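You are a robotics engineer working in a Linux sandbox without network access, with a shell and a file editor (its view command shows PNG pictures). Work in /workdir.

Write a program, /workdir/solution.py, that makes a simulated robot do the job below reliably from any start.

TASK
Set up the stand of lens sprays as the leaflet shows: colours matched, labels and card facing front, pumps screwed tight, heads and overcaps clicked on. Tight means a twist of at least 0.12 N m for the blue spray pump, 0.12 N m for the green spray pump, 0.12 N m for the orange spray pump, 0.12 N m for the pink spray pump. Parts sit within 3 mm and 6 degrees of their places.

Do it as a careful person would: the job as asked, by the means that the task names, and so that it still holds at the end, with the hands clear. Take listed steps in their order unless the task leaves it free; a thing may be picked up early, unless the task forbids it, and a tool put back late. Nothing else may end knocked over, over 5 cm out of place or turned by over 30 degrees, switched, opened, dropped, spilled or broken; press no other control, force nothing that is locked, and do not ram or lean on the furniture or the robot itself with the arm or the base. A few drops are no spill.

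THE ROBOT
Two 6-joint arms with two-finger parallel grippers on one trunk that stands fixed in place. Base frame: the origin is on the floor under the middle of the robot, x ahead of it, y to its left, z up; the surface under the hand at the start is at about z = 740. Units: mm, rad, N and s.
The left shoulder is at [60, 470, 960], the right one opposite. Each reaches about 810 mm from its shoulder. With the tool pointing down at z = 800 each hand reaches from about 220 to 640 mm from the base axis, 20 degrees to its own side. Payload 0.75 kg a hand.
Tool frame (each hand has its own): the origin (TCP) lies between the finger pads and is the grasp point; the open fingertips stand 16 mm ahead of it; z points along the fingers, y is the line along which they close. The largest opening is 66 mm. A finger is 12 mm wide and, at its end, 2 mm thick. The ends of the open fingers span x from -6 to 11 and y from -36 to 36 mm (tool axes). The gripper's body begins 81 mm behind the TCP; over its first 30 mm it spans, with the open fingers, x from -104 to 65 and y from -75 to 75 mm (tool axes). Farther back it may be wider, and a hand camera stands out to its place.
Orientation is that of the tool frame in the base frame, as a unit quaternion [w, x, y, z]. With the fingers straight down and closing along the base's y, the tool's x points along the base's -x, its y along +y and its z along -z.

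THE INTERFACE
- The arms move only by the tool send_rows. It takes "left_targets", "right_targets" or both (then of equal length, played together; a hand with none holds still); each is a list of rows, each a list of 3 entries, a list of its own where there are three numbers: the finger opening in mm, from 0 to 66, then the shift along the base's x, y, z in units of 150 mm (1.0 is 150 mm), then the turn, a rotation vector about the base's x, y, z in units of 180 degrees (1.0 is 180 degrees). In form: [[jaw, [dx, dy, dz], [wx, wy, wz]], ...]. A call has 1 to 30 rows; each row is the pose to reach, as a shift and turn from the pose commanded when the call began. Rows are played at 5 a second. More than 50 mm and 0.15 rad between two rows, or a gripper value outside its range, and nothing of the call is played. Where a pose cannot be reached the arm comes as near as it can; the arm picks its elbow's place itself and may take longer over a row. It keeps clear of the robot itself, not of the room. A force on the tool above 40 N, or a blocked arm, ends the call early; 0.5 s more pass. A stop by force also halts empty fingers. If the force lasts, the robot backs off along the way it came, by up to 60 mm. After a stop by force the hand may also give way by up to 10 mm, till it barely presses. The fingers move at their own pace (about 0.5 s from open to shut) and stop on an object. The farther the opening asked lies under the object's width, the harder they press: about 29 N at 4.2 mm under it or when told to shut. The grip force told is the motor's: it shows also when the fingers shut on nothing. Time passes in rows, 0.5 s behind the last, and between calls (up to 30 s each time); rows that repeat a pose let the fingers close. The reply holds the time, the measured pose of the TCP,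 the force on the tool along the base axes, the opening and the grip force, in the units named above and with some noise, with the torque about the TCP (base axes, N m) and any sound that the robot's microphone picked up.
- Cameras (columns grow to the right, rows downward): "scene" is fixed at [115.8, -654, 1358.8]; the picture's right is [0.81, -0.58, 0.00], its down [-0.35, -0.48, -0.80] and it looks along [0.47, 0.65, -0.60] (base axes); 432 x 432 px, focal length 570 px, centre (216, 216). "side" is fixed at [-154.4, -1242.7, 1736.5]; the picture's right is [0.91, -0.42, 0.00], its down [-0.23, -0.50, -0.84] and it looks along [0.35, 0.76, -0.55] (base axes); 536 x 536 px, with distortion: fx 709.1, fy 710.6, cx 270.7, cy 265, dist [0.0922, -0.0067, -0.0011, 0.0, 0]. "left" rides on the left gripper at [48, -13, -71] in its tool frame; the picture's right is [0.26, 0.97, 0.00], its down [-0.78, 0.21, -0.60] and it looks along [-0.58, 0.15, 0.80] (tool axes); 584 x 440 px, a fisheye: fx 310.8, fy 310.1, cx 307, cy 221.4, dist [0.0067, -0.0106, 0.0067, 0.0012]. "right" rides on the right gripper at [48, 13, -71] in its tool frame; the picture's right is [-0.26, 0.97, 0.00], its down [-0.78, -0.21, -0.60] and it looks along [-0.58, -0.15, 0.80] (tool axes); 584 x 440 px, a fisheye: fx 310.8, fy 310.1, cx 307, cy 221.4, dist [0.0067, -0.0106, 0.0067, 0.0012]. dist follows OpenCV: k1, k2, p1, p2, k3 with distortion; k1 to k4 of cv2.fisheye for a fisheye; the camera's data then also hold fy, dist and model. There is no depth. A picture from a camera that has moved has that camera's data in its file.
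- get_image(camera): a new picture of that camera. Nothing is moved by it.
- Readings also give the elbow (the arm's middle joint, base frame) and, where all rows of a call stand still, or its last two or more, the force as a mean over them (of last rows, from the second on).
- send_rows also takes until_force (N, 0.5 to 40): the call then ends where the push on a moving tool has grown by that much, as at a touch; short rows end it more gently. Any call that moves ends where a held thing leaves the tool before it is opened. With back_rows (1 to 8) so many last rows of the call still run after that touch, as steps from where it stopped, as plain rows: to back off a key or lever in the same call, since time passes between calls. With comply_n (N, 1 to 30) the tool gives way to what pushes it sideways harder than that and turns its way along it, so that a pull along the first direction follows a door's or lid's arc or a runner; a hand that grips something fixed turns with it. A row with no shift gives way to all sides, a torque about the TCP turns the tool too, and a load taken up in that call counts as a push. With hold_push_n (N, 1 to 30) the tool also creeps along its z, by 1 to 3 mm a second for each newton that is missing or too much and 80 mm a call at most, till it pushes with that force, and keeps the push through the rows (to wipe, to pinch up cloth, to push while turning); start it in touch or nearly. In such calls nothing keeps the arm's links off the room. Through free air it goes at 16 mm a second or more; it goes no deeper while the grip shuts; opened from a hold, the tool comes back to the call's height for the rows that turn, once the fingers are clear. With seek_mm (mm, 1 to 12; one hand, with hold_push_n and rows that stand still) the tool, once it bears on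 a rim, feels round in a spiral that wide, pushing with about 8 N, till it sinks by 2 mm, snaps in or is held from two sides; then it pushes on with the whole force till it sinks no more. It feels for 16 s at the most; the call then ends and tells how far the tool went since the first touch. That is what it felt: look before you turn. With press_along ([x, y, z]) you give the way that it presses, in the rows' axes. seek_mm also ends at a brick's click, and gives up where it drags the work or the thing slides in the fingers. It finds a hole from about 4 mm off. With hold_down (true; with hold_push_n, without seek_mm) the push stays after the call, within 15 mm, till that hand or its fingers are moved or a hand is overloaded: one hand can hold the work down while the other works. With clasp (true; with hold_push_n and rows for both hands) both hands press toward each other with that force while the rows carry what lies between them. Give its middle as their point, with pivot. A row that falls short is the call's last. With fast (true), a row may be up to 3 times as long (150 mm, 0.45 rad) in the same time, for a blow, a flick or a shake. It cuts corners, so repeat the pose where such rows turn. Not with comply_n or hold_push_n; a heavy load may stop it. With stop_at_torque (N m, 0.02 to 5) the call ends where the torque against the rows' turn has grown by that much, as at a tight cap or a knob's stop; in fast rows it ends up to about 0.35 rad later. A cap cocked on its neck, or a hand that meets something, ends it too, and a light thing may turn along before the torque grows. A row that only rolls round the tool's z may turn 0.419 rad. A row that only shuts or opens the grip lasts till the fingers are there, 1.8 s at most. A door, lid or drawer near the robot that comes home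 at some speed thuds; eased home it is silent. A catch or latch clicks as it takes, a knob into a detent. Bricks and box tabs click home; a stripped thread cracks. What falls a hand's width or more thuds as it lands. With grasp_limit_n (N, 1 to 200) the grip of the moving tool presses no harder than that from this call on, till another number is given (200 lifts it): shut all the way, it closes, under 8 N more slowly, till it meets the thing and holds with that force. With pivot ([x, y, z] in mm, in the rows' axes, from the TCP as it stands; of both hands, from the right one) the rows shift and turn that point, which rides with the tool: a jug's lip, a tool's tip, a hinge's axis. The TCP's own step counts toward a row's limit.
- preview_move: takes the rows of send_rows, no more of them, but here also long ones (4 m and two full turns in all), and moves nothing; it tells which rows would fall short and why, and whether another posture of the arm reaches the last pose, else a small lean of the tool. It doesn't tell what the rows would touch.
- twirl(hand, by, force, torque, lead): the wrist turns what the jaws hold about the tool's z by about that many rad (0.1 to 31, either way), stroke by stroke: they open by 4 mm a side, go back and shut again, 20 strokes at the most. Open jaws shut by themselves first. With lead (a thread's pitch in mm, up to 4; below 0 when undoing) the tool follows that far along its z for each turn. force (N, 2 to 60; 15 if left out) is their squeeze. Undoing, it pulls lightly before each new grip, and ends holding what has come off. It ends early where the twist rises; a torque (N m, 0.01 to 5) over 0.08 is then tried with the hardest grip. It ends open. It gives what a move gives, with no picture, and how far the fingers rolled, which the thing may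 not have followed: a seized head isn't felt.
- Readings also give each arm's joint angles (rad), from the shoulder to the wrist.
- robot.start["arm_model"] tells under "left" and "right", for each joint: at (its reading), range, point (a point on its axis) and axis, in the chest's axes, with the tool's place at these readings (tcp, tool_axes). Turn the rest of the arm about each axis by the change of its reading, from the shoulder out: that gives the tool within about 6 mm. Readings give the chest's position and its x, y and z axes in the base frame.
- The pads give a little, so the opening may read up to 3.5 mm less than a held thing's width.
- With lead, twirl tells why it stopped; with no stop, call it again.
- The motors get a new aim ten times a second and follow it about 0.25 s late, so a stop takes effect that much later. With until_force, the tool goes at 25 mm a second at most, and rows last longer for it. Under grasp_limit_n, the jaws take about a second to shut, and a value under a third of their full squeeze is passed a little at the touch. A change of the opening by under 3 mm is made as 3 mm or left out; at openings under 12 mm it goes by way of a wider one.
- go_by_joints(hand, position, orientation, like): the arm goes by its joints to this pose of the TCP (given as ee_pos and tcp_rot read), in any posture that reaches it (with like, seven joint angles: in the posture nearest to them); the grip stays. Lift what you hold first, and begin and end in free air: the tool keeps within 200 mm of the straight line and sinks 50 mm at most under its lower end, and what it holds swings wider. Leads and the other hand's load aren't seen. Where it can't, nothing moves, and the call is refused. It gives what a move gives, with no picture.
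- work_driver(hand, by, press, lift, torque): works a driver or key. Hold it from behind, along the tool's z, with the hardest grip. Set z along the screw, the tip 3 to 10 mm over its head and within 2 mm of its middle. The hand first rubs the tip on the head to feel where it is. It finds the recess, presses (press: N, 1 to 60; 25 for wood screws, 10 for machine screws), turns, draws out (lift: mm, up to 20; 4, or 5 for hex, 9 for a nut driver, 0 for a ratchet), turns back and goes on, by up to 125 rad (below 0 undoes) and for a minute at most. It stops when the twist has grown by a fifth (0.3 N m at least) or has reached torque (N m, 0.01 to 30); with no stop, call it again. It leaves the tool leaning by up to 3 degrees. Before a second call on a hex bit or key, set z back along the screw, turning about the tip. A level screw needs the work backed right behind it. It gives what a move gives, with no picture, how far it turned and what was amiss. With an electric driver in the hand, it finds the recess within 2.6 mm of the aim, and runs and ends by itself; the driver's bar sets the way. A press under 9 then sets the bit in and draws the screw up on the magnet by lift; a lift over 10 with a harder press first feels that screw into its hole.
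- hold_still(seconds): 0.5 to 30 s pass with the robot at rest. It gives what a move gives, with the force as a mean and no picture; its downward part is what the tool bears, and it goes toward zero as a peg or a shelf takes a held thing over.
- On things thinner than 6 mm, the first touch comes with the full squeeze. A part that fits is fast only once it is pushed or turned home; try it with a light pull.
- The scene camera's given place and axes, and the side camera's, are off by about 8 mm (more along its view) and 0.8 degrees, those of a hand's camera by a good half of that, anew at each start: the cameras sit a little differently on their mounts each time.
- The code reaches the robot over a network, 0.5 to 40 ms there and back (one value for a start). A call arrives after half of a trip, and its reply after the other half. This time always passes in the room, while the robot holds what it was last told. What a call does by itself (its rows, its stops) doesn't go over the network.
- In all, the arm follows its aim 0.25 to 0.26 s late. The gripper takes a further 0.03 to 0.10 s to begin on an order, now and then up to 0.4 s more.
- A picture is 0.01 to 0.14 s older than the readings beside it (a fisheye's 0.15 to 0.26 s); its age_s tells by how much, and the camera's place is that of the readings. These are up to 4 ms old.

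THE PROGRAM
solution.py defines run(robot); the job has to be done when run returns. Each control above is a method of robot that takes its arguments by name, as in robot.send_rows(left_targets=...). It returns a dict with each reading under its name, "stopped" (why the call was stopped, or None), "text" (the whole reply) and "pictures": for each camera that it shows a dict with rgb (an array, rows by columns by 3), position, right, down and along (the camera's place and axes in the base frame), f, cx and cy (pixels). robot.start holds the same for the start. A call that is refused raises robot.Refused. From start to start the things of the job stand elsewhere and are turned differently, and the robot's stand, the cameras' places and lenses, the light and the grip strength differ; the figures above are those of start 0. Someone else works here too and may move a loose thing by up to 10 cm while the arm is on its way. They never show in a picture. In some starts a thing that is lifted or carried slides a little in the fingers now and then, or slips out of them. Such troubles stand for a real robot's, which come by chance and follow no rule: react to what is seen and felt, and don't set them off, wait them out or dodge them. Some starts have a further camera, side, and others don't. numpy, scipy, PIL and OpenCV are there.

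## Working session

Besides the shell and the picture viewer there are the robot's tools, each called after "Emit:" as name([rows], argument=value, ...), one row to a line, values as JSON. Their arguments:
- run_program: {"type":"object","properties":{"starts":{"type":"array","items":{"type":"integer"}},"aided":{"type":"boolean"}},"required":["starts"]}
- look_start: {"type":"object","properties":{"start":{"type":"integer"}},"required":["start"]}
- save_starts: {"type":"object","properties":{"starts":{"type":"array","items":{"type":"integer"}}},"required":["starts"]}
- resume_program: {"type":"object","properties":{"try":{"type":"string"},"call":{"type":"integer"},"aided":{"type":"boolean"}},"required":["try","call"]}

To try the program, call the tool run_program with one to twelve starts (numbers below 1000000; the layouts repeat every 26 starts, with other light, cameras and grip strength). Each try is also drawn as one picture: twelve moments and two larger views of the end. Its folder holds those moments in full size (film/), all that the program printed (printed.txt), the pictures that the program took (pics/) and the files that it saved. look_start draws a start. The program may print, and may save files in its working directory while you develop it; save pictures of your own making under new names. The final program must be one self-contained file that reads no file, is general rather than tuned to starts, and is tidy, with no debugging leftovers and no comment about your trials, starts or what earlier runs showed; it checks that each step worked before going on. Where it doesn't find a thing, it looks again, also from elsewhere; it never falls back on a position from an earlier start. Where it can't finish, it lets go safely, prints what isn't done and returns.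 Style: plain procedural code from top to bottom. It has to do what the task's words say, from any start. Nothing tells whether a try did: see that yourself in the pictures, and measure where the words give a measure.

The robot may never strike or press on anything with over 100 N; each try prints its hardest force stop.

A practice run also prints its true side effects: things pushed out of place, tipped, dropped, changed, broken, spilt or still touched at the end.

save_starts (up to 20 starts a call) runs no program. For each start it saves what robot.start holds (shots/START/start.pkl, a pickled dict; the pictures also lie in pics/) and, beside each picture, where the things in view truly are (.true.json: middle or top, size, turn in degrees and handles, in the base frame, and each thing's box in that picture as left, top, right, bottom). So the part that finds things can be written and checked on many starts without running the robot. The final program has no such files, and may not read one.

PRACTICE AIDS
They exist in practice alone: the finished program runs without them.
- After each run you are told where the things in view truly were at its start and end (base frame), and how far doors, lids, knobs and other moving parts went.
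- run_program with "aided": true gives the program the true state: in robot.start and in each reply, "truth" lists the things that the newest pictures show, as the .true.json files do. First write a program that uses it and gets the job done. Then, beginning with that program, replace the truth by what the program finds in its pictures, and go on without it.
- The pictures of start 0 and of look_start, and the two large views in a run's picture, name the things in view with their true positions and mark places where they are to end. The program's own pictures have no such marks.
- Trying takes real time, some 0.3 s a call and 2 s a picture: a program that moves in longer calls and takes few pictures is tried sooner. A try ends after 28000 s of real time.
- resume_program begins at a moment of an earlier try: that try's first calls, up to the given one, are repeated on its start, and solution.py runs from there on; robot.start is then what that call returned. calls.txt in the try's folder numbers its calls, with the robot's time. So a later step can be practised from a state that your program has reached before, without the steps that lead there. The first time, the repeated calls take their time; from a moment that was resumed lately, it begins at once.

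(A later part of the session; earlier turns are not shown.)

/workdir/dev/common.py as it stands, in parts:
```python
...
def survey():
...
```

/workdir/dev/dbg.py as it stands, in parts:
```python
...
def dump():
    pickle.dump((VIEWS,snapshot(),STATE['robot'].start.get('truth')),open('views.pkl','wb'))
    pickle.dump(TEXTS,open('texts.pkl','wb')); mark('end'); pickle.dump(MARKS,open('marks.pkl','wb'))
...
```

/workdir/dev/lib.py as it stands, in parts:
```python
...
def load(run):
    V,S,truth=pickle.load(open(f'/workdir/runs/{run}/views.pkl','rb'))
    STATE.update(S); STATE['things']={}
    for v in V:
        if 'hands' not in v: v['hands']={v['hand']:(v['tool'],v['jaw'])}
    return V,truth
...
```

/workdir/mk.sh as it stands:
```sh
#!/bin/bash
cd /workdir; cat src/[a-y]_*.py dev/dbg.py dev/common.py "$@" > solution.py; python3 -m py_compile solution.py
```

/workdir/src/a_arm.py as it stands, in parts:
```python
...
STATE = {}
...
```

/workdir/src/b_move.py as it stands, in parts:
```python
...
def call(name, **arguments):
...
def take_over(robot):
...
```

```bash
cd /workdir && cat src/f_plan.py src/g_grasp.py
```

```text
# ---------------------------------------------------------------- keeping clear

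def hand_balls(hand, jaw):
    """Points with radii that fill a hand, in its tool frame."""
    balls = []
    for side in (-1, 1):
        for z in (16, 10, 3, -5, -13, -20, -28, -36):
            x0, x1, y0, y1 = (np.interp(-z, -FINGER[:, 0], FINGER[:, k]) for k in range(1, 5))
            balls += [[x, side * (jaw / 2 + y), z, 0] for x in (x0, (x0 + x1) / 2, x1) for y in (y0, y1)]
        balls += [[x, side * (jaw / 2 + 17), z, 12] for x in (-15, 14) for z in (-48, -66)]
    balls += [[x, y, -95, 16] for x in (-14, 10) for y in np.linspace(-61, 61, 7)]
    balls += [[-4, 0, -125, 35], [-4, 0, -165, 36], [0, 0, -205, 42], [-78, 0, -120, 31], [-45, 0, -122, 16],
              [53, 13 * SIDE[hand], -77, 14], [36, 13 * SIDE[hand], -86, 9]]
    balls = np.array(balls, float)
    return balls + np.outer(0.03 * np.maximum(-balls[:, 2], 0), (0, 0, 0, 1)) + (0, PAD[1], 0, 0)


def arm_balls(hand, q):
    """Places along the forearm, for one or many sets of joint angles."""
    places = linkage(hand, q)[1]
    return places[..., 3:4, :] + np.linspace(0.18, 1, 6)[:, None] * (places[..., 2:3, :] - places[..., 3:4, :])


def outer_points(thing):
    """Points that cover a thing, in its own frame."""
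    points = np.vstack([part["edges"][:, 0] for part in SHAPES[thing["kind"]]])
    return points[np.unique((points / 7).round(), axis=0, return_index=True)[1]]


def load_of(hand):
    return next((thing for thing in STATE["things"].values() if thing.get("hand") == hand), None)


def gaps(points, radii, skip=(), far=40.0):
    """The distance of balls from the nearest thing, up to a limit."""
    gap = np.full(points.shape[:-1], far)
    flat, radii = points.reshape(-1, 3), np.broadcast_to(radii, gap.shape).ravel()
    for thing in STATE["things"].values():
        if among(thing, skip):
            continue
        frame, parts = place_of(thing), SHAPES[thing["kind"]]
        for part in parts[:1] if thing["kind"] == "card" else parts:
            corners = apply(frame, part["corners"])
            near = np.nonzero(np.abs(flat[:, 2] - corners[:, 2].mean()) < np.ptp(corners[:, 2]) / 2 + far + radii)[0]
            near = near[(np.abs(flat[near] - corners.mean(0)).T < np.ptp(corners, axis=0)[:, None] / 2 + far + radii[near]).all(0)]
            planes = part["planes"] @ inverse(frame)
            depth = (flat[near] @ planes[:, :3].T + planes[:, 3]).max(1) - radii[near]
            gap.ravel()[near] = np.minimum(gap.ravel()[near], depth)
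    return gap


def clearance(hand, tools, jaw=None, skip=(), loaded=True, alone=False):
    """How far the arm and its load stay from everything else, for many tool poses."""
    balls, load = hand_balls(hand, opening(hand) if jaw is None else jaw), load_of(hand)
    if load and loaded:
        balls = np.vstack([balls, np.pad(apply(load["pose"], outer_points(load)), ((0, 0), (0, 1)))])
    points = np.concatenate([apply(tools, balls[:, :3]), arm_balls(hand, solve_joints(hand, tools))], 1)
    radii = np.r_[balls[:, 3], np.full(6, 42.0)]
    gap = gaps(points, radii, tuple(skip) + (load,))
    gap = np.minimum(gap, np.maximum(points[..., 0] - 185, points[..., 2] - 870) - radii).min(1)
    if not alone:
        other = OTHER[hand]
        coarse = np.array([[0, 0, -10, 25 + opening(other) / 4], [0, 0, -50, 35 + opening(other) / 4], [0, -45, -92, 42],
                           [0, 45, -92, 42], [45, 0, -80, 28], [-75, 0, -120, 38], [0, 0, -150, 45], [0, 0, -205, 45]])
        centres = np.vstack([apply(tool_pose(other), coarse[:, :3]), arm_balls(other, joints(other))])
        for centre, radius in zip(centres, np.r_[coarse[:, 3], np.full(6, 45.0)]):
            gap = np.minimum(gap, (norm(points - centre) - radii).min(1) - radius - 10)
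    return gap


def route(hand, goal):
    """Joint angles of a clear way to a tool pose, or None."""
    begin, end = joints(hand), solve_joints(hand, goal)

    def lifted(q, height, back):
        tool = forward(hand, q)
        tool = moved(tool, height * UP + back * unit((shoulder(hand) - tool[:3, 3]) * (1, 1, 0)))
        return [] if height + back == 0 or joint_room(hand, tool) < 0 else [solve_joints(hand, tool)]

    lifts = ((0, 0), (45, 0), (100, 10), (170, 50), (70, 120))
    ways = [lifted(begin, *first) + lifted(end, *last) + [end] for first in lifts for last in lifts]
    chance = np.random.default_rng(0)
    for _ in range(40):
        via = (begin + end) / 2 + chance.normal((0, -0.35, 0.2, 0, 0, 0), (0.3, 0.25, 0.3, 0.1, 0.4, 0.3))
        if joint_room(hand, forward(hand, via)) > 0:
            ways.append(lifted(begin, 45, 0) + [via] + lifted(end, 45, 0) + [end])
    levers = np.array([600, 600, 450, 150, 200, 100])
    for way in sorted(ways, key=lambda way: norm(np.diff([begin] + way, axis=0) * levers).sum()):
        path = np.vstack([[begin]] + [np.linspace(a, b, int(norm((b - a) * levers) / 14) + 2)[1:]
                                      for a, b in zip([begin] + way, way)])
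        tools = forward(hand, path)
        gap = clearance(hand, tools)
        gone = np.r_[0, np.cumsum(norm(np.diff(path, axis=0) * levers))]
        if (gap >= np.minimum(np.minimum(gap[0] + 0.1 * gone, gap[-1] + 0.1 * (gone[-1] - gone)), 22) - 2).all():
            return way
    return None


def travel(hand, goal, jaw=None, pace=34.0):
    way = route(hand, goal)
    if way is None:
        raise Failed(f"the {hand} arm finds no clear way")
    for q in way[:-1]:
        drive(hand, [q], pace=pace)
    drive(hand, way[-1:], jaw=jaw, pace=pace, rest=1)
    learn_bias(hand)


def park(hand):
    goal = pose((300, -430 * SIDE[hand], 1010), aimed(0, 75 * DEG))
    if norm(tool_pose(hand)[:3, 3] - goal[:3, 3]) > 30:
        travel(hand, goal)


def watch(hand, points, things=(), earlier=(), toward=None):
    """Takes a close picture of points on things, from another direction than the earlier ones."""
    headings, pitches, aways, slants = (grid.ravel() for grid in np.meshgrid(
        np.arange(-180, 180, 12) * DEG, np.arange(30, 116, 12) * DEG, (115, 150, 200, 270), (0.25, 0.45)))
    rots, middle, lens = aimed(headings, pitches), np.mean(points, 0), STATE["lens"][hand]
    sights = np.c_[-np.sin(slants), np.full(len(slants), -0.1 * SIDE[hand]), np.cos(slants)]
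    tools = pose(middle - (rots @ (lens["mount"][:3, 3] + aways[:, None] * sights)[..., None])[..., 0], rots)
    eyes = tools @ lens["mount"]
    backs = unit(eyes[:, :3, 3] - middle)
    cost = 0.6 * norm((solve_joints(hand, tools) - joints(hand)) * (2, 2, 2, 0.6, 0.6, 0.4)) + aways / 35
    for view in earlier:
        cost += 20 * np.maximum(np.abs(backs @ unit(view["eye"][:3, 3] - middle)) - 0.45, 0) ** 2
    if toward is not None:
        cost += 8 * (1 - backs @ unit(np.asarray(toward, float)))
    order = np.argsort(cost)
    order = order[joint_room(hand, tools[order]) > 0.06]
    for part in np.array_split(order, len(order) // 150 + 1):
        for k in part[clearance(hand, tools[part]) > 16]:
            view = dict(lens, eye=eyes[k], hands={h: (tools[k] if h == hand else tool_pose(h), opening(h)) for h in HANDS})
            if in_picture(view, project(view, points), 25).all() and in_sight(view, points, things).all() and route(hand, tools[k]):
                travel(hand, tools[k])
                return look(hand)
    return None
# ---------------------------------------------------------------- choosing grasps
# A grasp is the tool's pose in the frame of the thing. Where no single grasp serves at both
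# ends of a move, the thing is set down on the way and taken anew.

# height on the thing, depth between the fingers, width, step between headings, cost
HOLDS = {"bottle": [(50, 4, 33.5, 90, 0), (48, 18, 33.5, 90, 3), (14, 18, 33.5, 90, 5), (70.5, 10.5, 16.5, 15, 5)],
         "pump": [(9.5, 10, 25, 15, 0)],
         "head": [(10, 10.5, 13.8, 15, 0)],
         "cap": [(14, 9, 22, 15, 0)]}
LIFT = {"bottle": 38, "pump": 72, "head": 22, "cap": 26, "card": 35}


def grasps_for(kind):
    """Grasps with their widths and costs."""
    found = []
    if kind == "card":
        spots = [(y, 158, np.arange(30, 151, 10)) for y in (0, -45, 45)] + [
            (102, 158, np.arange(0, 61, 10)), (-102, 158, np.arange(120, 181, 10))]
        for y, z, pitches in spots:
            for pitch in pitches * DEG:
                for rot in aimed(-90 * DEG, pitch, np.array([0, np.pi])):
                    found.append((pose((0, y, z) - rot @ (PAD + (0, 0, 2)), rot), 3, abs(y) / 15))
    for height, depth, width, step, cost in HOLDS.get(kind, ()):
        for heading in np.arange(0, 360, step) * DEG:
            for rot in aimed(heading, np.arange(-175, 181, 5 if step == 90 or heading % (np.pi / 2) < 0.01 else 10) * DEG):
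                if width > 30 or kind != "bottle" or rot[2, 2] < 0:
                    blind = kind == "head" and rot[0, 0] > -0.55
                    found.append((pose(height * UP - rot @ (PAD + (0, 0, depth)), rot), width, cost + 4 * blind))
    return [np.array(column) for column in zip(*found)]


def backed_off(tools, share=1.0):
    """Where the open hand waits before it closes in on a grasp."""
    return moved(tools, share * (14 * UP - 30 * tools[..., :3, 2]))


def posture_cost(hand, tools, kind):
    """How awkward tool poses are for taking or setting down; infinite where they can't be had."""
    steep, flipped = np.arcsin(np.clip(-tools[..., 2, 2], -1, 1)) / DEG, tools[..., 2, 0] > 0.3
    fair = (np.abs(tools[..., 2, 1]) < 0.12) & (steep > (-5 if kind == "card" else 28))
    room = np.min([joint_room(hand, t) for t in (tools[fair], moved(tools[fair], LIFT[kind] * UP), backed_off(tools[fair]))], 0)
    cost = np.full(fair.shape, np.inf)
    straight = np.maximum(1 - (solve_joints(hand, tools[fair])[:, 2] - JOINT_LOW[2]) / 0.7, 0)
    cost[fair] = np.where(room > 0, 3 * np.maximum(1 - room / 0.3, 0) ** 2 + 4 * straight ** 2, np.inf)
    return cost + ((steep - 58) / (40 if kind == "card" else 18)) ** 2 + 3 * flipped


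def crowding_cost(hand, tools, widths, thing, at_rest):
    """The cost of coming near to other things on the way in and out of grasps."""
    cost = np.zeros(len(tools))
    for width in np.unique(widths):
        own = tools[widths == width]
        ways = np.concatenate([own, backed_off(own, 0.4), backed_off(own)])
        gap = clearance(hand, ways, min(width + (26 if at_rest is None else 12), 66), () if at_rest else (thing,), False, True)
        gap = np.minimum(gap.reshape(3, -1).min(0), clearance(hand, moved(own, LIFT[thing["kind"]] * UP), width, (thing,), False, True))
        cost[widths == width] = np.where(gap > 0.5, 2 * np.maximum(1 - gap / 4, 0), np.inf)
    return cost


def resting(kind, place, rot):
    """The pose of a thing that rests, turned so, with its middle over a place."""
    parts = SHAPES[kind]
    low = min((part["corners"] @ rot.T)[:, 2].min() for part in parts)
    return pose(np.asarray(place) - (rot @ parts[0]["middle"]) * (1, 1, 0) - low * UP, rot)


def free_spots(thing, count=6):
    """Places on the mat with room around them."""
    grid = np.array([(x, y, 0) for x in np.arange(-160, 70, 15) for y in np.arange(-250, 251, 15)], float)
    spots = apply(STATE["things"]["mat", None]["pose"], grid)
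    room = gaps(spots + 12 * UP, 0, (thing, STATE["things"]["mat", None]), 90.0)
    merit, chosen = room - 0.12 * np.abs(spots[:, 1]) - 0.1 * np.abs(spots[:, 0] - 400), []
    merit[room < (45 if thing["kind"] == "bottle" else 28)] = -np.inf
    while len(chosen) < count and merit.max() > -np.inf:
        chosen.append(spots[merit.argmax()])
        merit[norm(spots - chosen[-1]) < 75] = -np.inf
    return chosen


def is_upright(thing):
    return place_of(thing)[2, 2] > 0.9


def turned(frame, step):
    """A pose turned about its own z in all steps of so many degrees."""
    return list(frame @ pose(rot=turn(2, np.arange(0, 360, step) * DEG)))


def way_stations(thing):
    """Poses in which a thing may be set down on its way."""
    kind, stations = thing["kind"], []
    rots = [] if kind in ("pump", "card") else [np.eye(3)]
    if not is_upright(thing) and kind != "card":
        rots += list(turn(1, np.pi / 2) @ turn(2, np.arange(4) * np.pi / 2))
    for spot in free_spots(thing) if rots else ():
        stations += [resting(kind, spot, turn(2, yaw) @ rot) for rot in rots for yaw in np.arange(0, 360, 30) * DEG]
    return stations


def plan_move(thing, goals, stations=()):
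    """The first leg of the best way to a goal: hand, grasp, width, both end poses, and whether it ends there."""
    kind, frame = thing["kind"], place_of(thing)
    middle = apply(frame, SHAPES[kind][0]["middle"])
    askew = np.array([0, -7, 7, -14, 14, -21, 21] if kind in ("bottle", "card") else [0])
    starts = [pose(middle) @ pose(rot=turn(2, angle * DEG)) @ pose(-middle) @ frame for angle in askew]
    grasps, widths, extra = grasps_for(kind)
    poses = np.array(starts + list(goals) + list(stations))
    tools = poses[:, None] @ grasps
    if kind == "card":
        tools[:len(starts), :, :3, 3] = tools[0, :, :3, 3]
    cost = np.hstack([posture_cost(hand, tools, kind) + extra / 2 for hand in HANDS])
    first, last = len(starts), len(starts) + len(goals)
    cost[:first] += (np.abs(askew) / 1.6)[:, None]
    checked = np.zeros(len(poses), bool)
    while True:
        onward = np.where((np.arange(len(poses)) >= first) & (np.arange(len(poses)) < last), 0, np.inf)
        for _ in range(4):
            by_grasp = (cost + onward[:, None]).min(0)
            onward[last:] = (cost[last:] + by_grasp).min(1) + 7
        if not np.isfinite((cost[:first] + by_grasp).min()):
            return None
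        rows, columns = [(cost[:first] + by_grasp).min(1).argmin()], []
        while not first <= rows[-1] < last:
            columns.append((cost[rows[-1]] + by_grasp).argmin())
            rows.append((cost[:, columns[-1]] + onward).argmin())
        if checked[rows].all():
            break
        for row in np.array(rows)[~checked[rows]]:
            checked[row] = True
            for hand, part in zip(HANDS, np.split(cost[row], 2)):
                fair = np.isfinite(part)
                part[fair] += crowding_cost(hand, tools[row, fair], widths[fair], thing, None if 0 < row < first else row == 0)
    number, k = divmod(columns[0], len(grasps))
    STATE["dbg"] = [(HANDS[c // len(grasps)], widths[c % len(grasps)], [(np.round(np.array([np.arctan2(t[1, 2], t[0, 2]), np.arcsin(-t[2, 2])]) / DEG).tolist(), "F" * int(t[2, 0] > .3), round(float(cost[r, c]), 1)) for r in rows[i:i + 2] for t in [tools[r, c % len(grasps)]]]) for i, c in enumerate(columns)], askew[rows[0]]
    return {"hand": HANDS[number], "grasp": grasps[k], "width": widths[k], "take": inverse(frame) @ tools[rows[0], k],
            "goal": poses[rows[1]], "last": rows[1] < last, "askew": rows[0] > 0}
```

```bash
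cd /workdir && cat src/h_ops.py dev/dbg.py dev/common.py dev/lib.py dev/save.py dev/fake.py dev/plantest.py
```

```text
# ---------------------------------------------------------------- taking and setting down

GRIP = {"bottle": 20, "pump": 20, "head": 200, "cap": 200, "card": 200}
FOOT = {"bottle": 0, "pump": -50, "head": 0, "cap": 0, "card": 0}


class Astray(Failed):
    """A thing is not where it was thought to be."""


def name_of(thing):
    return " ".join(filter(None, (thing["colour"], thing["kind"])))


def middle_of(thing):
    return apply(place_of(thing), SHAPES[thing["kind"]][0]["middle"])


def has_heading(thing):
    return thing["kind"] not in ("pump", "cap") or not is_upright(thing)


def fit_resting(thing, views, wide=4.0, high=1.5):
    b = thing["pose"]
    q = fit(thing, views, [wide, wide, high, 0, 0.03 * (thing["kind"] == "card"), 0.04 * wide * has_heading(thing)], 2 * wide)
    note("rest fit", name_of(thing), q, thing["pose"][:3, 3] - b[:3, 3], rotvec(thing["pose"][:3, :3] @ b[:3, :3].T) / DEG, thing["doubt"][:3])
    return q


def fit_held(thing, views, loose=()):
    q = fit(thing, views, [1.5, 0.4, 1.5, 0.02, 0.05, 0.02] + 0.04 * np.r_[0, 0, 0, np.abs(thing["pose"][:3, 2])] * (thing["kind"] == "head"), 4, loose)
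    note("held fit", name_of(thing), q, STATE["dbg"][0][:3], STATE["dbg"][0][3:6] / DEG, thing["doubt"] * [1, 1, 1, 57, 57, 57], STATE["dbg"][0][-3:])
    return q


def grip(hand, force):
    play(hand, [], jaw=0, rest=7, grasp_limit_n=force)
    return opening(hand)


def close_in(hand, thing, grasp, jaw):
    """Brings the open fingers round a thing, and measures its place on the way."""
    park(OTHER[hand])
    travel(hand, backed_off(thing["pose"] @ grasp, 1.3), jaw=jaw)
    views = [look(hand)]
    if fit_resting(thing, views) < 0.2:
        raise Astray(f"the {name_of(thing)} is not where it was")
    slide(hand, moved(backed_off(thing["pose"] @ grasp, 0.3), 8 * UP), pace=12, rest=1)
    views.append(look(hand))
    fit_resting(thing, views, 2)
    slide(hand, moved(thing["pose"] @ grasp, 4 * UP), pace=6)
    descend(hand, thing["pose"] @ grasp, PAD + (0, 0, 10), within=0.8)


def take(thing, plan):
    hand, kind = plan["hand"], thing["kind"]
    close_in(hand, thing, plan["take"], min(plan["width"] + (26 if plan["askew"] else 12), 66))
    width = grip(hand, GRIP[kind])
    note("width", width, STATE["reading"][hand + "_gripper_force"])
    if not plan["width"] - 4 < width < plan["width"] + 2.5:
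        raise Astray(f"the fingers did not close on the {name_of(thing)}")
    thing.update(pose=inverse(tool_pose(hand)) @ thing["pose"], hand=hand)
    centre_in_hand(thing, plan)
    slide(hand, moved(tool_pose(hand), LIFT[kind] * UP), step=6, pace=8, rest=1)
    fit_held(thing, [look(hand)])


def centre_in_hand(thing, plan):
    """The closing fingers centre a thing between them and square it to their faces."""
    nominal, now = inverse(plan["grasp"]), thing["pose"]
    contact = apply(plan["grasp"], PAD + (0, 0, 8))
    rot = turn(1, rotvec(now[:3, :3] @ nominal[:3, :3].T)[1]) @ nominal[:3, :3]
    thing["pose"] = pose(apply(now, contact) * (1, 0, 1) + (0, PAD[1], 0) - rot @ contact, rot)


def tool_for(thing, goal, height=0.0):
    return moved(goal @ inverse(thing["pose"]), height * UP)


def line_up(thing, goal, base, height):
    """Brings a held thing right over its goal on a base, as the hand's camera sees both; returns that goal."""
    hand = thing["hand"]
    above = tool_for(thing, goal, height + 15)
    travel(hand, moved(above, 6 * UP - 28 * unit(above[:3, 2] * (1, 1, 0))))
    views = [look(hand)]
    slide(hand, above, pace=10, rest=1)
    views.append(look(hand))
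    fit_held(thing, views)
    on_base = apply(inverse(base["pose"]), goal[:3, 3])
    fit_resting(base, views, 2.5, 2.5)
    goal = pose(apply(base["pose"], on_base), goal[:3, :3])
    drive(hand, solve_joints(hand, np.array([tool_for(thing, goal, height + up) for up in (16, 10, 4)])), pace=4)
    learn_bias(hand)
    return goal


def lower(thing, goal, entry, lowest, step=4.0):
    return descend(thing["hand"], tool_for(thing, goal), thing["pose"][:3, 3], entry, lowest, step)


def press(hand, point, most):
    """Leans on a point, harder and harder, till there is a snap or the force is reached."""
    begin = tool_pose(hand)[:3, 3]
    for _ in range(12):
        push = jacobian(hand, joints(hand), point)[:3].T @ (-3.5 * UP) / STIFFNESS
        text = play(hand, [STATE["aim"][hand] + push], pace=3, rest=2)
        note("   press", tool_pose(hand)[:3, 3] - begin, STATE["reading"][hand + "_mean force"])
        if "snap" in text or STATE["reading"][hand + "_wrist_force"][2] > most or norm(tool_pose(hand)[:3, 3] - begin) > 7:
            break
    return "snap" in text


def let_go(thing, width):
    hand = thing["hand"]
    drive(hand, [joints(hand)], pace=4)
    thing.update(pose=place_of(thing), hand=None)
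    set_jaw(hand, width + 10)
    slide(hand, backed_off(tool_pose(hand), 1.2), pace=8, rest=1)
import pickle, time, copy, base64, zlib
np.set_printoptions(precision=2, suppress=True, linewidth=170)
VIEWS=[]; TEXTS=[]; MARKS={}; BASE=[0]
_look=look
def look(hand):
    v=_look(hand); v['things']=copy.deepcopy(STATE['things']); VIEWS.append(v); return v
def snapshot():
    s={k:v for k,v in STATE.items() if k not in('robot','dbg','views')}; s['lens']={h:dict(v,rgb=np.zeros((440,584,0))) for h,v in s.get('lens',{}).items()}; s['reading']={k:v for k,v in s['reading'].items() if k!='pictures'}
    return copy.deepcopy(s)
def mark(name):
    MARKS[name]=(BASE[0]+len(TEXTS),snapshot()); print('MARK',name,MARKS[name][0])
def dump():
    pickle.dump((VIEWS,snapshot(),STATE['robot'].start.get('truth')),open('views.pkl','wb'))
    pickle.dump(TEXTS,open('texts.pkl','wb')); mark('end'); pickle.dump(MARKS,open('marks.pkl','wb'))
def note(*a):
    print('%4d'%len(VIEWS),*[str(x).replace('np.float64','').replace('np.int64','') if not isinstance(x,float) else round(x,2) for x in a])
_call=call
def call(name,**k):
    r=_call(name,**k); TEXTS.append((name,r['text']))
    extra=[l for l in r['text'].split('\n') if not l.startswith(('clock','left_','right_','chest','left joints','right joints'))]
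    if extra and name!='get_image' and name!='go_by_joints': note('  SAID',' | '.join(extra)[:200])
    return r
def restore(robot):
    n,s=pickle.loads(zlib.decompress(base64.b64decode(SAVED))); STATE.update(s); STATE['robot']=robot; BASE[0]=n
    if not STATE.get('lens'): STATE['lens']={h:look(h) for h in HANDS}
    return STATE['things']
SURVEY=[(300,330,950,0,100,0),(420,340,940,-35,80,25),(490,210,970,-35,55,-25),(470,60,960,-15,60,35),(400,-30,960,-45,70,0),(370,30,930,-30,95,-25),(290,130,1010,5,75,20),(270,0,930,-15,105,40),(400,170,930,-5,85,-50),(330,230,910,-30,60,0),(430,270,1010,0,95,0)]
KIND={'bottle':'bottle','pump':'pump','head':'head','overcap':'cap','card':'card'}
def from_truth(truth):
    th={}
    for t in truth:
        w=t['name'].split()
        if w[-1] not in KIND: continue
        kind=KIND[w[-1]]; col=w[0] if kind!='card' else None
        R=turn(2,(t['yaw']+90)*DEG)
        if t['tilt']>45: R=turn(2,t['yaw']*DEG)@turn(1,90*DEG)
        cz={'bottle':37,'pump':-10,'head':7,'cap':13.5,'card':85}[kind]
        th[kind,col]=dict(kind=kind,colour=col,pose=pose(np.array(t['centre'])-R@[0,0,cz],R))
    C=th['card',None]['pose'][:3,3]
    for k in ('stand','fixtures','mat'): th[k,None]=dict(kind=k,colour=None,pose=pose(C+(-117,-160,-1)))
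    return th
def survey():
    views=[]
    for h in HANDS:
        park(OTHER[h]); s=-SIDE[h]; own=[]
        for x,y,z,a,p,r in SURVEY:
            travel(h,pose([x,s*y-30*(s<0),z],aimed(s*a*DEG,p*DEG,s*r*DEG))); own.append(look(h))
        find_mount(h,own); views+=own
    for v in views: place_view(v,STATE['offset'][v['hand']],STATE['mount'][v['hand']])
    m={h:STATE['mount'][h].copy() for h in HANDS}
    calibrate(views)
    for h in HANDS: print(h,STATE['offset'][h]/DEG,STATE['mount'][h][:3],(STATE['mount'][h]-m[h])*[1,1,1,57,57,57])
    return views
def aided_world(robot):
    take_over(robot)
    views=survey()
    tr={}
    for r in [robot.start]+[call('get_image',camera='scene')]:
        for t in r['truth']: tr[t['name']]=t
    th=STATE['things']=from_truth(tr.values())
    for k,t in th.items():
        if k[0] in('fixtures','mat'): continue
        fit(t,views,[4,4,3,0,0.03*(k[0]=='card'),0.2*has_heading(t)])
    for k in('fixtures','mat'): th[k,None]['pose']=th['stand',None]['pose']
    return th
def truth(*names):
    r=call('get_image',camera='scene')
    for t in r['truth']:
        if any(n in t['name'] for n in names): note('TRUE',t['name'],t['centre'],t['yaw'],t['tilt'],t['foot_top_z'])
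def seat(col): return STATE['things']['stand',None]['pose']@pose((-14,90-60*COLOURS.index(col),10))
import pickle,time,sys,glob
exec(''.join(open(f).read() for f in sorted(glob.glob('/workdir/src/[a-y]_*.py'))))
np.set_printoptions(precision=2,suppress=True,linewidth=170)
def grid(ims,cols,out='/tmp/m.png'):
    h=max(i.shape[0] for i in ims);w=max(i.shape[1] for i in ims)
    W=np.zeros((h*((len(ims)+cols-1)//cols),w*cols,3),np.uint8)
    for k,i in enumerate(ims): W[h*(k//cols):h*(k//cols)+i.shape[0],w*(k%cols):w*(k%cols)+i.shape[1]]=i
    cv2.imwrite(out,W[...,::-1])
def crop(v,centre,half,size=300,pts=(),gamma=1.0,text=None):
    s=size/(2*half); c=np.asarray(centre,float)
    M=np.array([[-s,0,size/2+s*c[0]],[0,-s,size/2+s*c[1]]])
    im=cv2.warpAffine(v['rgb'],M,(size,size),flags=cv2.INTER_CUBIC)
    if gamma!=1: im=((im/255.)**gamma*255).astype(np.uint8)
    for P,col in pts:
        for p in np.reshape(P,(-1,2)): cv2.circle(im,tuple(np.round((M@[*p,1])*8).astype(int)),8,col,-1,shift=3)
    if text: cv2.putText(im,str(text),(2,12),0,0.45,(255,255,0))
    return im
def load(run):
    V,S,truth=pickle.load(open(f'/workdir/runs/{run}/views.pkl','rb'))
    STATE.update(S); STATE['things']={}
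    for v in V:
        if 'hands' not in v: v['hands']={v['hand']:(v['tool'],v['jaw'])}
    return V,truth
exec(open('/workdir/dev/common.py').read())
def show(v,thing,half=None,size=300,gamma=1.0,text=None,edges=True):
    fr=place_of(thing,v); pts=[]; parts=SHAPES[thing['kind']]
    for p in parts:
        P,px,n=outline(v,thing,p,fr)
        if len(P): pts.append((px,(255,255,255)))
    allp=project(v,apply(fr,np.vstack([p['corners'] for p in parts if p['paint']])))
    c=(allp.min(0)+allp.max(0))/2
    return crop(v,c,half or np.ptp(allp,axis=0).max()*.7+4,size,pts if edges else (),gamma,text)
def plane_view(v,origin,ex,ey,half,res,step,gamma=.8):
    hx,hy=half
    U,W=np.meshgrid(np.arange(-hx,hx,res),np.arange(-hy,hy,res))
    P=origin+U[...,None]*np.asarray(ex,float)-W[...,None]*np.asarray(ey,float)
    im=cv2.remap(v['rgb'],project(v,P).astype(np.float32),None,cv2.INTER_CUBIC); im=((im/255.)**gamma*255).astype(np.uint8); o=im.copy()
    for g in np.arange(-(hx//step)*step,hx,step): x=int(round((g+hx)/res)); cv2.line(o,(x,0),(x,9999),(255,255,255) if g else (255,0,0),1)
    for g in np.arange(-(hy//step)*step,hy,step): x=int(round((g+hy)/res)); cv2.line(o,(0,x),(9999,x),(255,255,255) if g else (255,0,0),1)
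    return cv2.addWeighted(im,.65,o,.35,0)
def side_view(v,origin,half,res,step,gamma=.8):
    d=unit((origin-v['eye'][:3,3])*(1,1,0)); return plane_view(v,origin,np.cross(d,UP),UP,half,res,step,gamma)
import pickle,sys,base64,zlib,os
run,name=sys.argv[1:3]
if os.path.exists(f'runs/{run}/marks.pkl'): m=pickle.load(open(f'runs/{run}/marks.pkl','rb'))[name]
else:
    s=pickle.load(open(f'runs/{run}/views.pkl','rb'))[1]; s['reading'].pop('pictures',None); s['reading'].pop('truth',None); m=(int(name),s)
open('dev/saved.py','w').write('SAVED=%r\n'%base64.b64encode(zlib.compress(pickle.dumps(m))))
print('call',m[0])
# a kinematic stand-in for the robot, to catch programming errors offline
class Fake:
    class Refused(Exception): pass
    def __init__(s,start):
        s.start=start; s.q={h:read_arm(h,start)[0] for h in HANDS}; s.jaw={h:66. for h in HANDS}; s.n=0; s.clock=0
    def reply(s):
        r={'text':'','stopped':None,'clock':s.clock}; s.n+=1
        for h in HANDS:
            q=s.q[h]
            r[h+'_joint angles']=np.insert(q,2,0); r[h+'_ee_pos']=forward(h,q)[:3,3]; r[h+'_grip_width']=s.jaw[h]; r[h+'_wrist_force']=r[h+'_ft_torque']=[0,0,0]
        return r
    def go_by_joints(s,hand,position,orientation,like): return s.reply()
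    def send_rows(s,**k):
        for h in HANDS:
            if h+'_targets' in k:
                j,d,w=k[h+'_targets'][-1]; T=forward(h,STATE['aim'][h]); T=pose(T[:3,3]+np.array(d)*150,spin(np.array(w)*np.pi)@T[:3,:3]); a=solve_joints(h,T); s.q[h]=a+sag(h,a)-FRICTION*STATE['drag'][h]; s.jaw[h]=j; s.clock+=len(k[h+'_targets'])/5+.5
        return s.reply()
    def get_image(s,camera): return {"pictures":s.start["pictures"]}
exec(open('/workdir/dev/lib.py').read()); exec(open('/workdir/dev/fake.py').read())
import json
def world(n):
    S=pickle.load(open(f'shots/{n}/start.pkl','rb')); take_over(Fake(S)); tr={}
    for f in glob.glob(f'shots/{n}/pics/*.true.json'):
        for t in json.load(open(f))['things']: tr[t['name']]=t
    STATE['things']=from_truth(tr.values()); return STATE['things']
def seat(col): return STATE['things']['stand',None]['pose']@pose((-14,90-60*COLOURS.index(col),10))
if __name__=='__main__':
  for n in map(int,sys.argv[1:]):
    th=world(n); print('==',n,th['card',None]['pose'][:2,3])
    todo=[c for c in COLOURS if ('bottle',c) in th]; todo.sort(key=lambda c:th['bottle',c]['pose'][0,3]>th['card',None]['pose'][0,3])
    for c in todo:
        t=th['bottle',c]; t0=time.time(); p=plan_move(t,[seat(c)],way_stations(t)); hid=t['pose'][0,3]>th['card',None]['pose'][0,3]
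        if p is None and hid:
            card=th.pop(('card',None)); p=plan_move(t,[seat(c)],way_stations(t)); th['card',None]=card; print(' NEEDS CARD AWAY',end='')
        if hid or p is None or len(STATE['dbg'][0])>2 or max(x[2] for l in STATE['dbg'][0] for x in l[2])>6: print(' ',c,t['pose'][:2,3].round(),p and str(STATE['dbg']).replace('np.float64','').replace('np.int64',''),round(time.time()-t0,1))
        t['pose']=seat(c)
    p=plan_move(th['card',None],[th['stand',None]['pose']@pose((30,0,10))]); print('  card',p and (p['grasp'][:3,3].round(),str(STATE['dbg']).replace('np.float64','').replace('np.int64','')))
```

```bash
cd /workdir && cat dev/e5.py dev/e6.py dev/e7.py dev/e9.py; ls runs shots; python3 -c "
import json;d=json.load(open('shots/0/pics/000_scene.true.json'));print(json.dumps(d)[:3500])" 2>/dev/null || ls shots/0 shots/0/pics
```

```text
def hover(thing,goal,h,base=None,second=True):
    hand=thing['hand']
    travel(hand,moved(goal@inverse(thing['pose']),(h+12)*UP))
    vs=[look(hand)]
    slide(hand,moved(goal@inverse(thing['pose']),(h+4)*UP),pace=5,rest=1); vs.append(look(hand))
    fit_held(thing,vs)
    if base:
        b=base['pose']; note('base own',fit_resting(base,vs,1.5),base['pose'][:3,3]-b[:3,3],base['doubt'][:3])
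    if second:
        v=watch(OTHER[hand],goal[:3,3]+(h+5)*UP,thing,vs[-1:],distance=60)
        if v:
            vs.append(v); fit_held(thing,vs)
            if base: b=base['pose']; note('base both',fit_resting(base,vs,1.5),base['pose'][:3,3]-b[:3,3],base['doubt'][:3])
    return vs
def run(robot):
  try:
    th=aided_world(robot); col='orange'
    b=th['bottle',col]
    while True:
        p=plan_move(b,[seat(col)],way_stations(b)); note('plan',STATE['dbg']); h=p['hand']
        take(b,p,20)
        goal=p['goal']; H=24 if p['last'] else 2
        hover(b,goal,H,th['stand',None] if p['last'] else None,False)
        if p['last']: goal=seat(col)
        T=goal@inverse(b['pose']); spot=b['pose'][:3,3]
        note('settle',settle(h,moved(T,(H+2)*UP),spot))
        lower(h,moved(T,-6*UP),spot,3)
        let_go(b,p['width']); v=look(h); p0=b['pose']; note('after',fit_resting(b,[v]),b['pose'][:3,3]-p0[:3,3],(inverse(seat(col))@b['pose'])[:3,3]); truth(col+' atom')
        if p['last']: break
    u=th['pump',col]
    p=plan_move(u,turned(b['pose']@pose((0,0,63)),15)); note('plan',STATE['dbg']); h=p['hand']
    take(u,p,20)
    hover(u,p['goal'],62,b)
    goal=pose(apply(b['pose'],[0,0,63]),p['goal'][:3,:3]); T=goal@inverse(u['pose'])
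    note('settle',settle(h,moved(T,64*UP),apply(u['pose'],[0,0,-50])))
    lower(h,moved(T,16*UP),u['pose'][:3,3],8,12)
    vs=[look(h),look(OTHER[h])]; fit_held(u,vs); T=goal@inverse(u['pose'])
    note('settle',settle(h,moved(T,13*UP),u['pose'][:3,3]))
    lower(h,T,u['pose'][:3,3],2)
    look(OTHER[h]); truth(col+' spray p')
    let_go(u,25); look(h); look(OTHER[h]); truth(col+' spray p')
  finally: dump()
def tq(h,n):
    z=tool_pose(h)[:3,2]; M=[STATE['reading'][h+'_ft_torque']]+[call('hold_still',seconds=0.5)[h+'_ft_torque'] for _ in range(n)]
    return np.array(M)@z
def run(robot):
  try:
    th=restore(robot); col='orange'; h='right'
    b,u=th['bottle',col],th['pump',col]
    u['pose']=pose((460.4,-7.2,827.3)); c=u['pose'][:3,3].copy()
    def at(a,c):
        R=aimed(a*DEG,60*DEG); return pose(c+9*UP-R@(PAD+(0,0,10)),R)
    for stroke,F in enumerate((7,7,7,7,7,10,14,20,29)):
        drive(h,[solve_joints(h,at(x,c)) for x in range(-10,101,10)],pace=25); learn_bias(h)
        note('settle',settle(h,at(100,c),PAD+(0,0,10),within=.8))
        note('grip',F,grip(h,F),STATE['reading'][h+'_gripper_force'])
        for a in range(100,-20,-20):
            drive(h,[solve_joints(h,at(x,c)) for x in (a-10,a-20)],force=-1*UP,point=c,pace=12)
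            T=tool_pose(h); r=STATE['reading']; t=tq(h,3)
            note('  ',a-20,apply(T,PAD+(0,0,10))-c-9*UP,'tz %.3f'%t.mean(),t,'lag6 %.2f'%((STATE['aim'][h]-read_arm(h,r)[0])[5]/DEG),'head %.1f'%(np.arctan2(T[1,2],T[0,2])/DEG-a+20))
        truth(col+' spray p')
        drive(h,[joints(h)]); set_jaw(h,34)
        v=look(h); note(fit(u,[v],[1,1,1,0,0,0],3),u['pose'][:3,3]); c[2]=u['pose'][2,3]
        mark('s%d'%stroke)
  finally: dump()
def run(robot):
  try:
    th=restore(robot); col='orange'; h='right'
    b,u=th['bottle',col],th['pump',col]
    slide(h,backed_off(tool_pose(h),1.5),pace=8)
    tr={t['name']:t for t in call('get_image',camera='scene')['truth']}
    th['head',col]['pose']=moved(from_truth([tr['orange spray head'],tr['header card']])['head',col]['pose'],(1,2,1))
    for kind,z,H in (('head',25,5),('cap',14.8,24)):
        t=th[kind,col]; mark(kind)
        while True:
            top=pose(apply(u['pose'],z*UP))
            p=plan_move(t,[top] if kind=='head' else turned(top,15),way_stations(t)); note('plan',STATE['dbg']); h=p['hand']
            take(t,p); pass
            if p['last']: break
            travel(h,tool_for(t,p['goal'],15)); lower(t,p['goal'],3,-5); let_go(t,p['width']); fit_resting(t,[look(h)])
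        goal=line_up(t,p['goal'],u,H); mark(kind+'_over'); truth(col+(' spray h' if kind=='head' else ' overc'))
        lower(t,goal,H,-6,2.5 if kind=='head' else 4); truth(col+(' spray h' if kind=='head' else ' overc'))
        press(h,place_of(t)[:3,3],27); truth(col+(' spray h' if kind=='head' else ' overc'))
        let_go(t,p['width']); t['pose']=pose(t['pose'][:3,3],goal[:3,:3]); vs=[look(h)]; fit_resting(t,vs[:1],2,3); fit_resting(u,vs[:1],2,2)
        note('rel',(inverse(u['pose'])@t['pose'])[:3,3]); truth(col+(' spray h' if kind=='head' else ' overc'))
  finally: dump()
def run(robot):
  try:
    th=restore(robot); h='right'; t=th['head','orange']; u=th['pump','orange']
    slide(h,moved(tool_pose(h),14*UP),pace=8,rest=1)
    goal=pose(apply(u['pose'],25*UP)+(2,-.3,-1.3))
    for off in ((0,3,0),(3,0,0),(-2,-1,0),(0,-2,0),(1,1,0),(0,0,0)):
        g=moved(goal,off)
        drive(h,solve_joints(h,np.array([tool_for(t,g,up) for up in (24,16,10)])),pace=4); learn_bias(h)
        lower(t,g,6,7,2.5)
        note('from',place_of(t)[:3,3]-goal[:3,3]); c=STATE['reading']['clock']
        r=call('send_rows',right_targets=[[0,[0,0,0],[0,0,0]]]*3,hold_push_n=8,seek_mm=4,press_along=[0,0,-1])
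        note('to',place_of(t)[:3,3]-goal[:3,3],r['clock']-c,r[h+'_wrist_force']); truth('orange spray')
        if 'snap' in r['text']: break
        call('send_rows',right_targets=[[0,[0,0,k*.04],[0,0,0]] for k in range(1,6)]); resume(h); truth('orange spray h')
  finally: dump()
runs:
003_start0
004_start0
004_start14
004_start2
004_start24
005_start2
006_start2
007_start2
007_start24
008_start2
009_start2
010_start2
011_start2
012_start2
013_start2
014_start2
015_start2
016_start2

shots:
0
1
10
11
12
13
14
15
16
17
18
19
2
20
21
22
23
24
25
3
4
5
6
7
8
9
{"time_s": 0.0, "things": [{"name": "blue atomiser bottle", "centre": [335.0, 100.0, 786.0], "size": [34.0, 34.0, 74.0], "yaw": 75.0, "tilt": 0, "foot_top_z": [749.0, 823.0], "box": [43, 207, 72, 253]}, {"name": "green atomiser bottle", "centre": [710.0, 153.0, 757.0], "size": [34.0, 34.0, 74.0], "yaw": -60.0, "tilt": 90, "foot_top_z": [740.0, 774.0], "box": [219, 147, 235, 179]}, {"name": "orange atomiser bottle", "centre": [447.0, 158.0, 786.0], "size": [34.0, 34.0, 74.0], "yaw": -91.0, "tilt": 0, "foot_top_z": [749.0, 823.0], "box": [89, 170, 117, 214]}, {"name": "pink atomiser bottle", "centre": [473.0, 212.0, 786.0], "size": [34.0, 34.0, 74.0], "yaw": -32.0, "tilt": 0, "foot_top_z": [749.0, 823.0], "box": [91, 153, 114, 179]}, {"name": "header card", "centre": [640.0, 180.0, 835.0], "size": [220.0, 3.0, 170.0], "yaw": -90.0, "tilt": 2, "foot_top_z": [750.0, 920.0], "box": [155, 93, 220, 187]}, {"name": "blue spray pump", "centre": [638.0, -115.0, 795.0], "size": [25.0, 25.0, 80.0], "yaw": -90.0, "tilt": 0, "foot_top_z": [755.0, 835.0], "box": [276, 203, 293, 223]}, {"name": "blue spray head", "centre": [493.0, -235.0, 756.0], "size": [14.0, 14.0, 14.0], "yaw": -90.0, "tilt": 0, "foot_top_z": [749.0, 763.0], "box":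 [254, 315, 265, 330]}, {"name": "blue overcap", "centre": [416.0, -180.0, 760.0], "size": [22.0, 22.0, 27.0], "yaw": -122.0, "tilt": 90, "foot_top_z": [749.0, 771.0], "box": [185, 308, 201, 333]}, {"name": "green spray pump", "centre": [638.0, -235.0, 795.0], "size": [25.0, 25.0, 80.0], "yaw": -90.0, "tilt": 0, "foot_top_z": [755.0, 835.0], "box": [329, 241, 347, 263]}, {"name": "green spray head", "centre": [553.0, -235.0, 756.0], "size": [14.0, 14.0, 14.0], "yaw": -90.0, "tilt": 0, "foot_top_z": [749.0, 763.0], "box": [286, 298, 297, 312]}, {"name": "green overcap", "centre": [373.0, -170.0, 762.0], "size": [22.0, 22.0, 27.0], "yaw": -90.0, "tilt": 0, "foot_top_z": [749.0, 776.0], "box": [154, 316, 171, 341]}, {"name": "orange spray pump", "centre": [638.0, -55.0, 795.0], "size": [25.0, 25.0, 80.0], "yaw": -90.0, "tilt": 0, "foot_top_z": [755.0, 835.0], "box": [253, 186, 269, 205]}, {"name": "orange spray head", "centre": [504.0, -177.0, 756.0], "size": [14.0, 14.0, 14.0], "yaw": -59.0, "tilt": 0, "foot_top_z": [749.0, 763.0], "box": [236, 289, 246, 303]}, {"name": "orange overcap", "centre": [433.0, -235.0, 762.0], "size": [22.0, 22.0, 27.0], "yaw": -90.0, "tilt": 0, "foot_top_z": [749.0, 776.0], "box": [217, 326, 234, 352]}, {"name": "pink spray pump", "centre": [638.0, -175.0, 795.0], "size": [25.0, 25.0, 80.0], "yaw": -90.0, "tilt": 0, "foot_top_z": [755.0, 835.0], "box": [301, 221, 319, 242]}, {"name": "pink spray head", "centre": [553.0, -170.0, 756.0], "size": [14.0, 14.0, 14.0], "yaw": -90.0, "tilt": 0, "foot_top_z": [749.0, 763.0], "box": [258, 274, 268, 287]}]}
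```

View /workdir/start0/pics/000_scene.png

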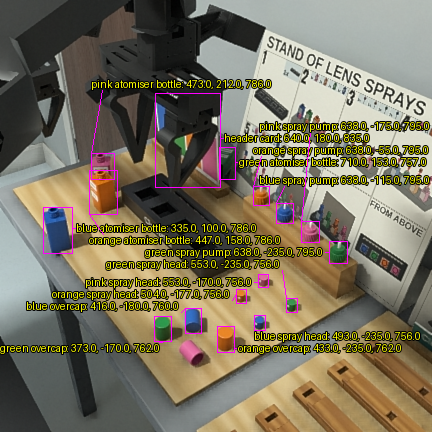

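```bash
cd /workdir && cat > dev/e10.py <<'EOF'
def run(robot):
    take_over(robot)
    try:
        views=survey()
        tr={}
        for r in [robot.start]+[call('get_image',camera='scene')]:
            for t in r['truth']: tr[t['name']]=t
        robot.start['truth']=list(tr.values())
        print(STATE['reading']['clock'])
    finally: dump()
EOF
./mk.sh dev/e10.py && df -h /workdir | tail -1 && du -sh runs
```

```text
/dev/vda        252G  2.3G   79G   3% /
779M	runs
```

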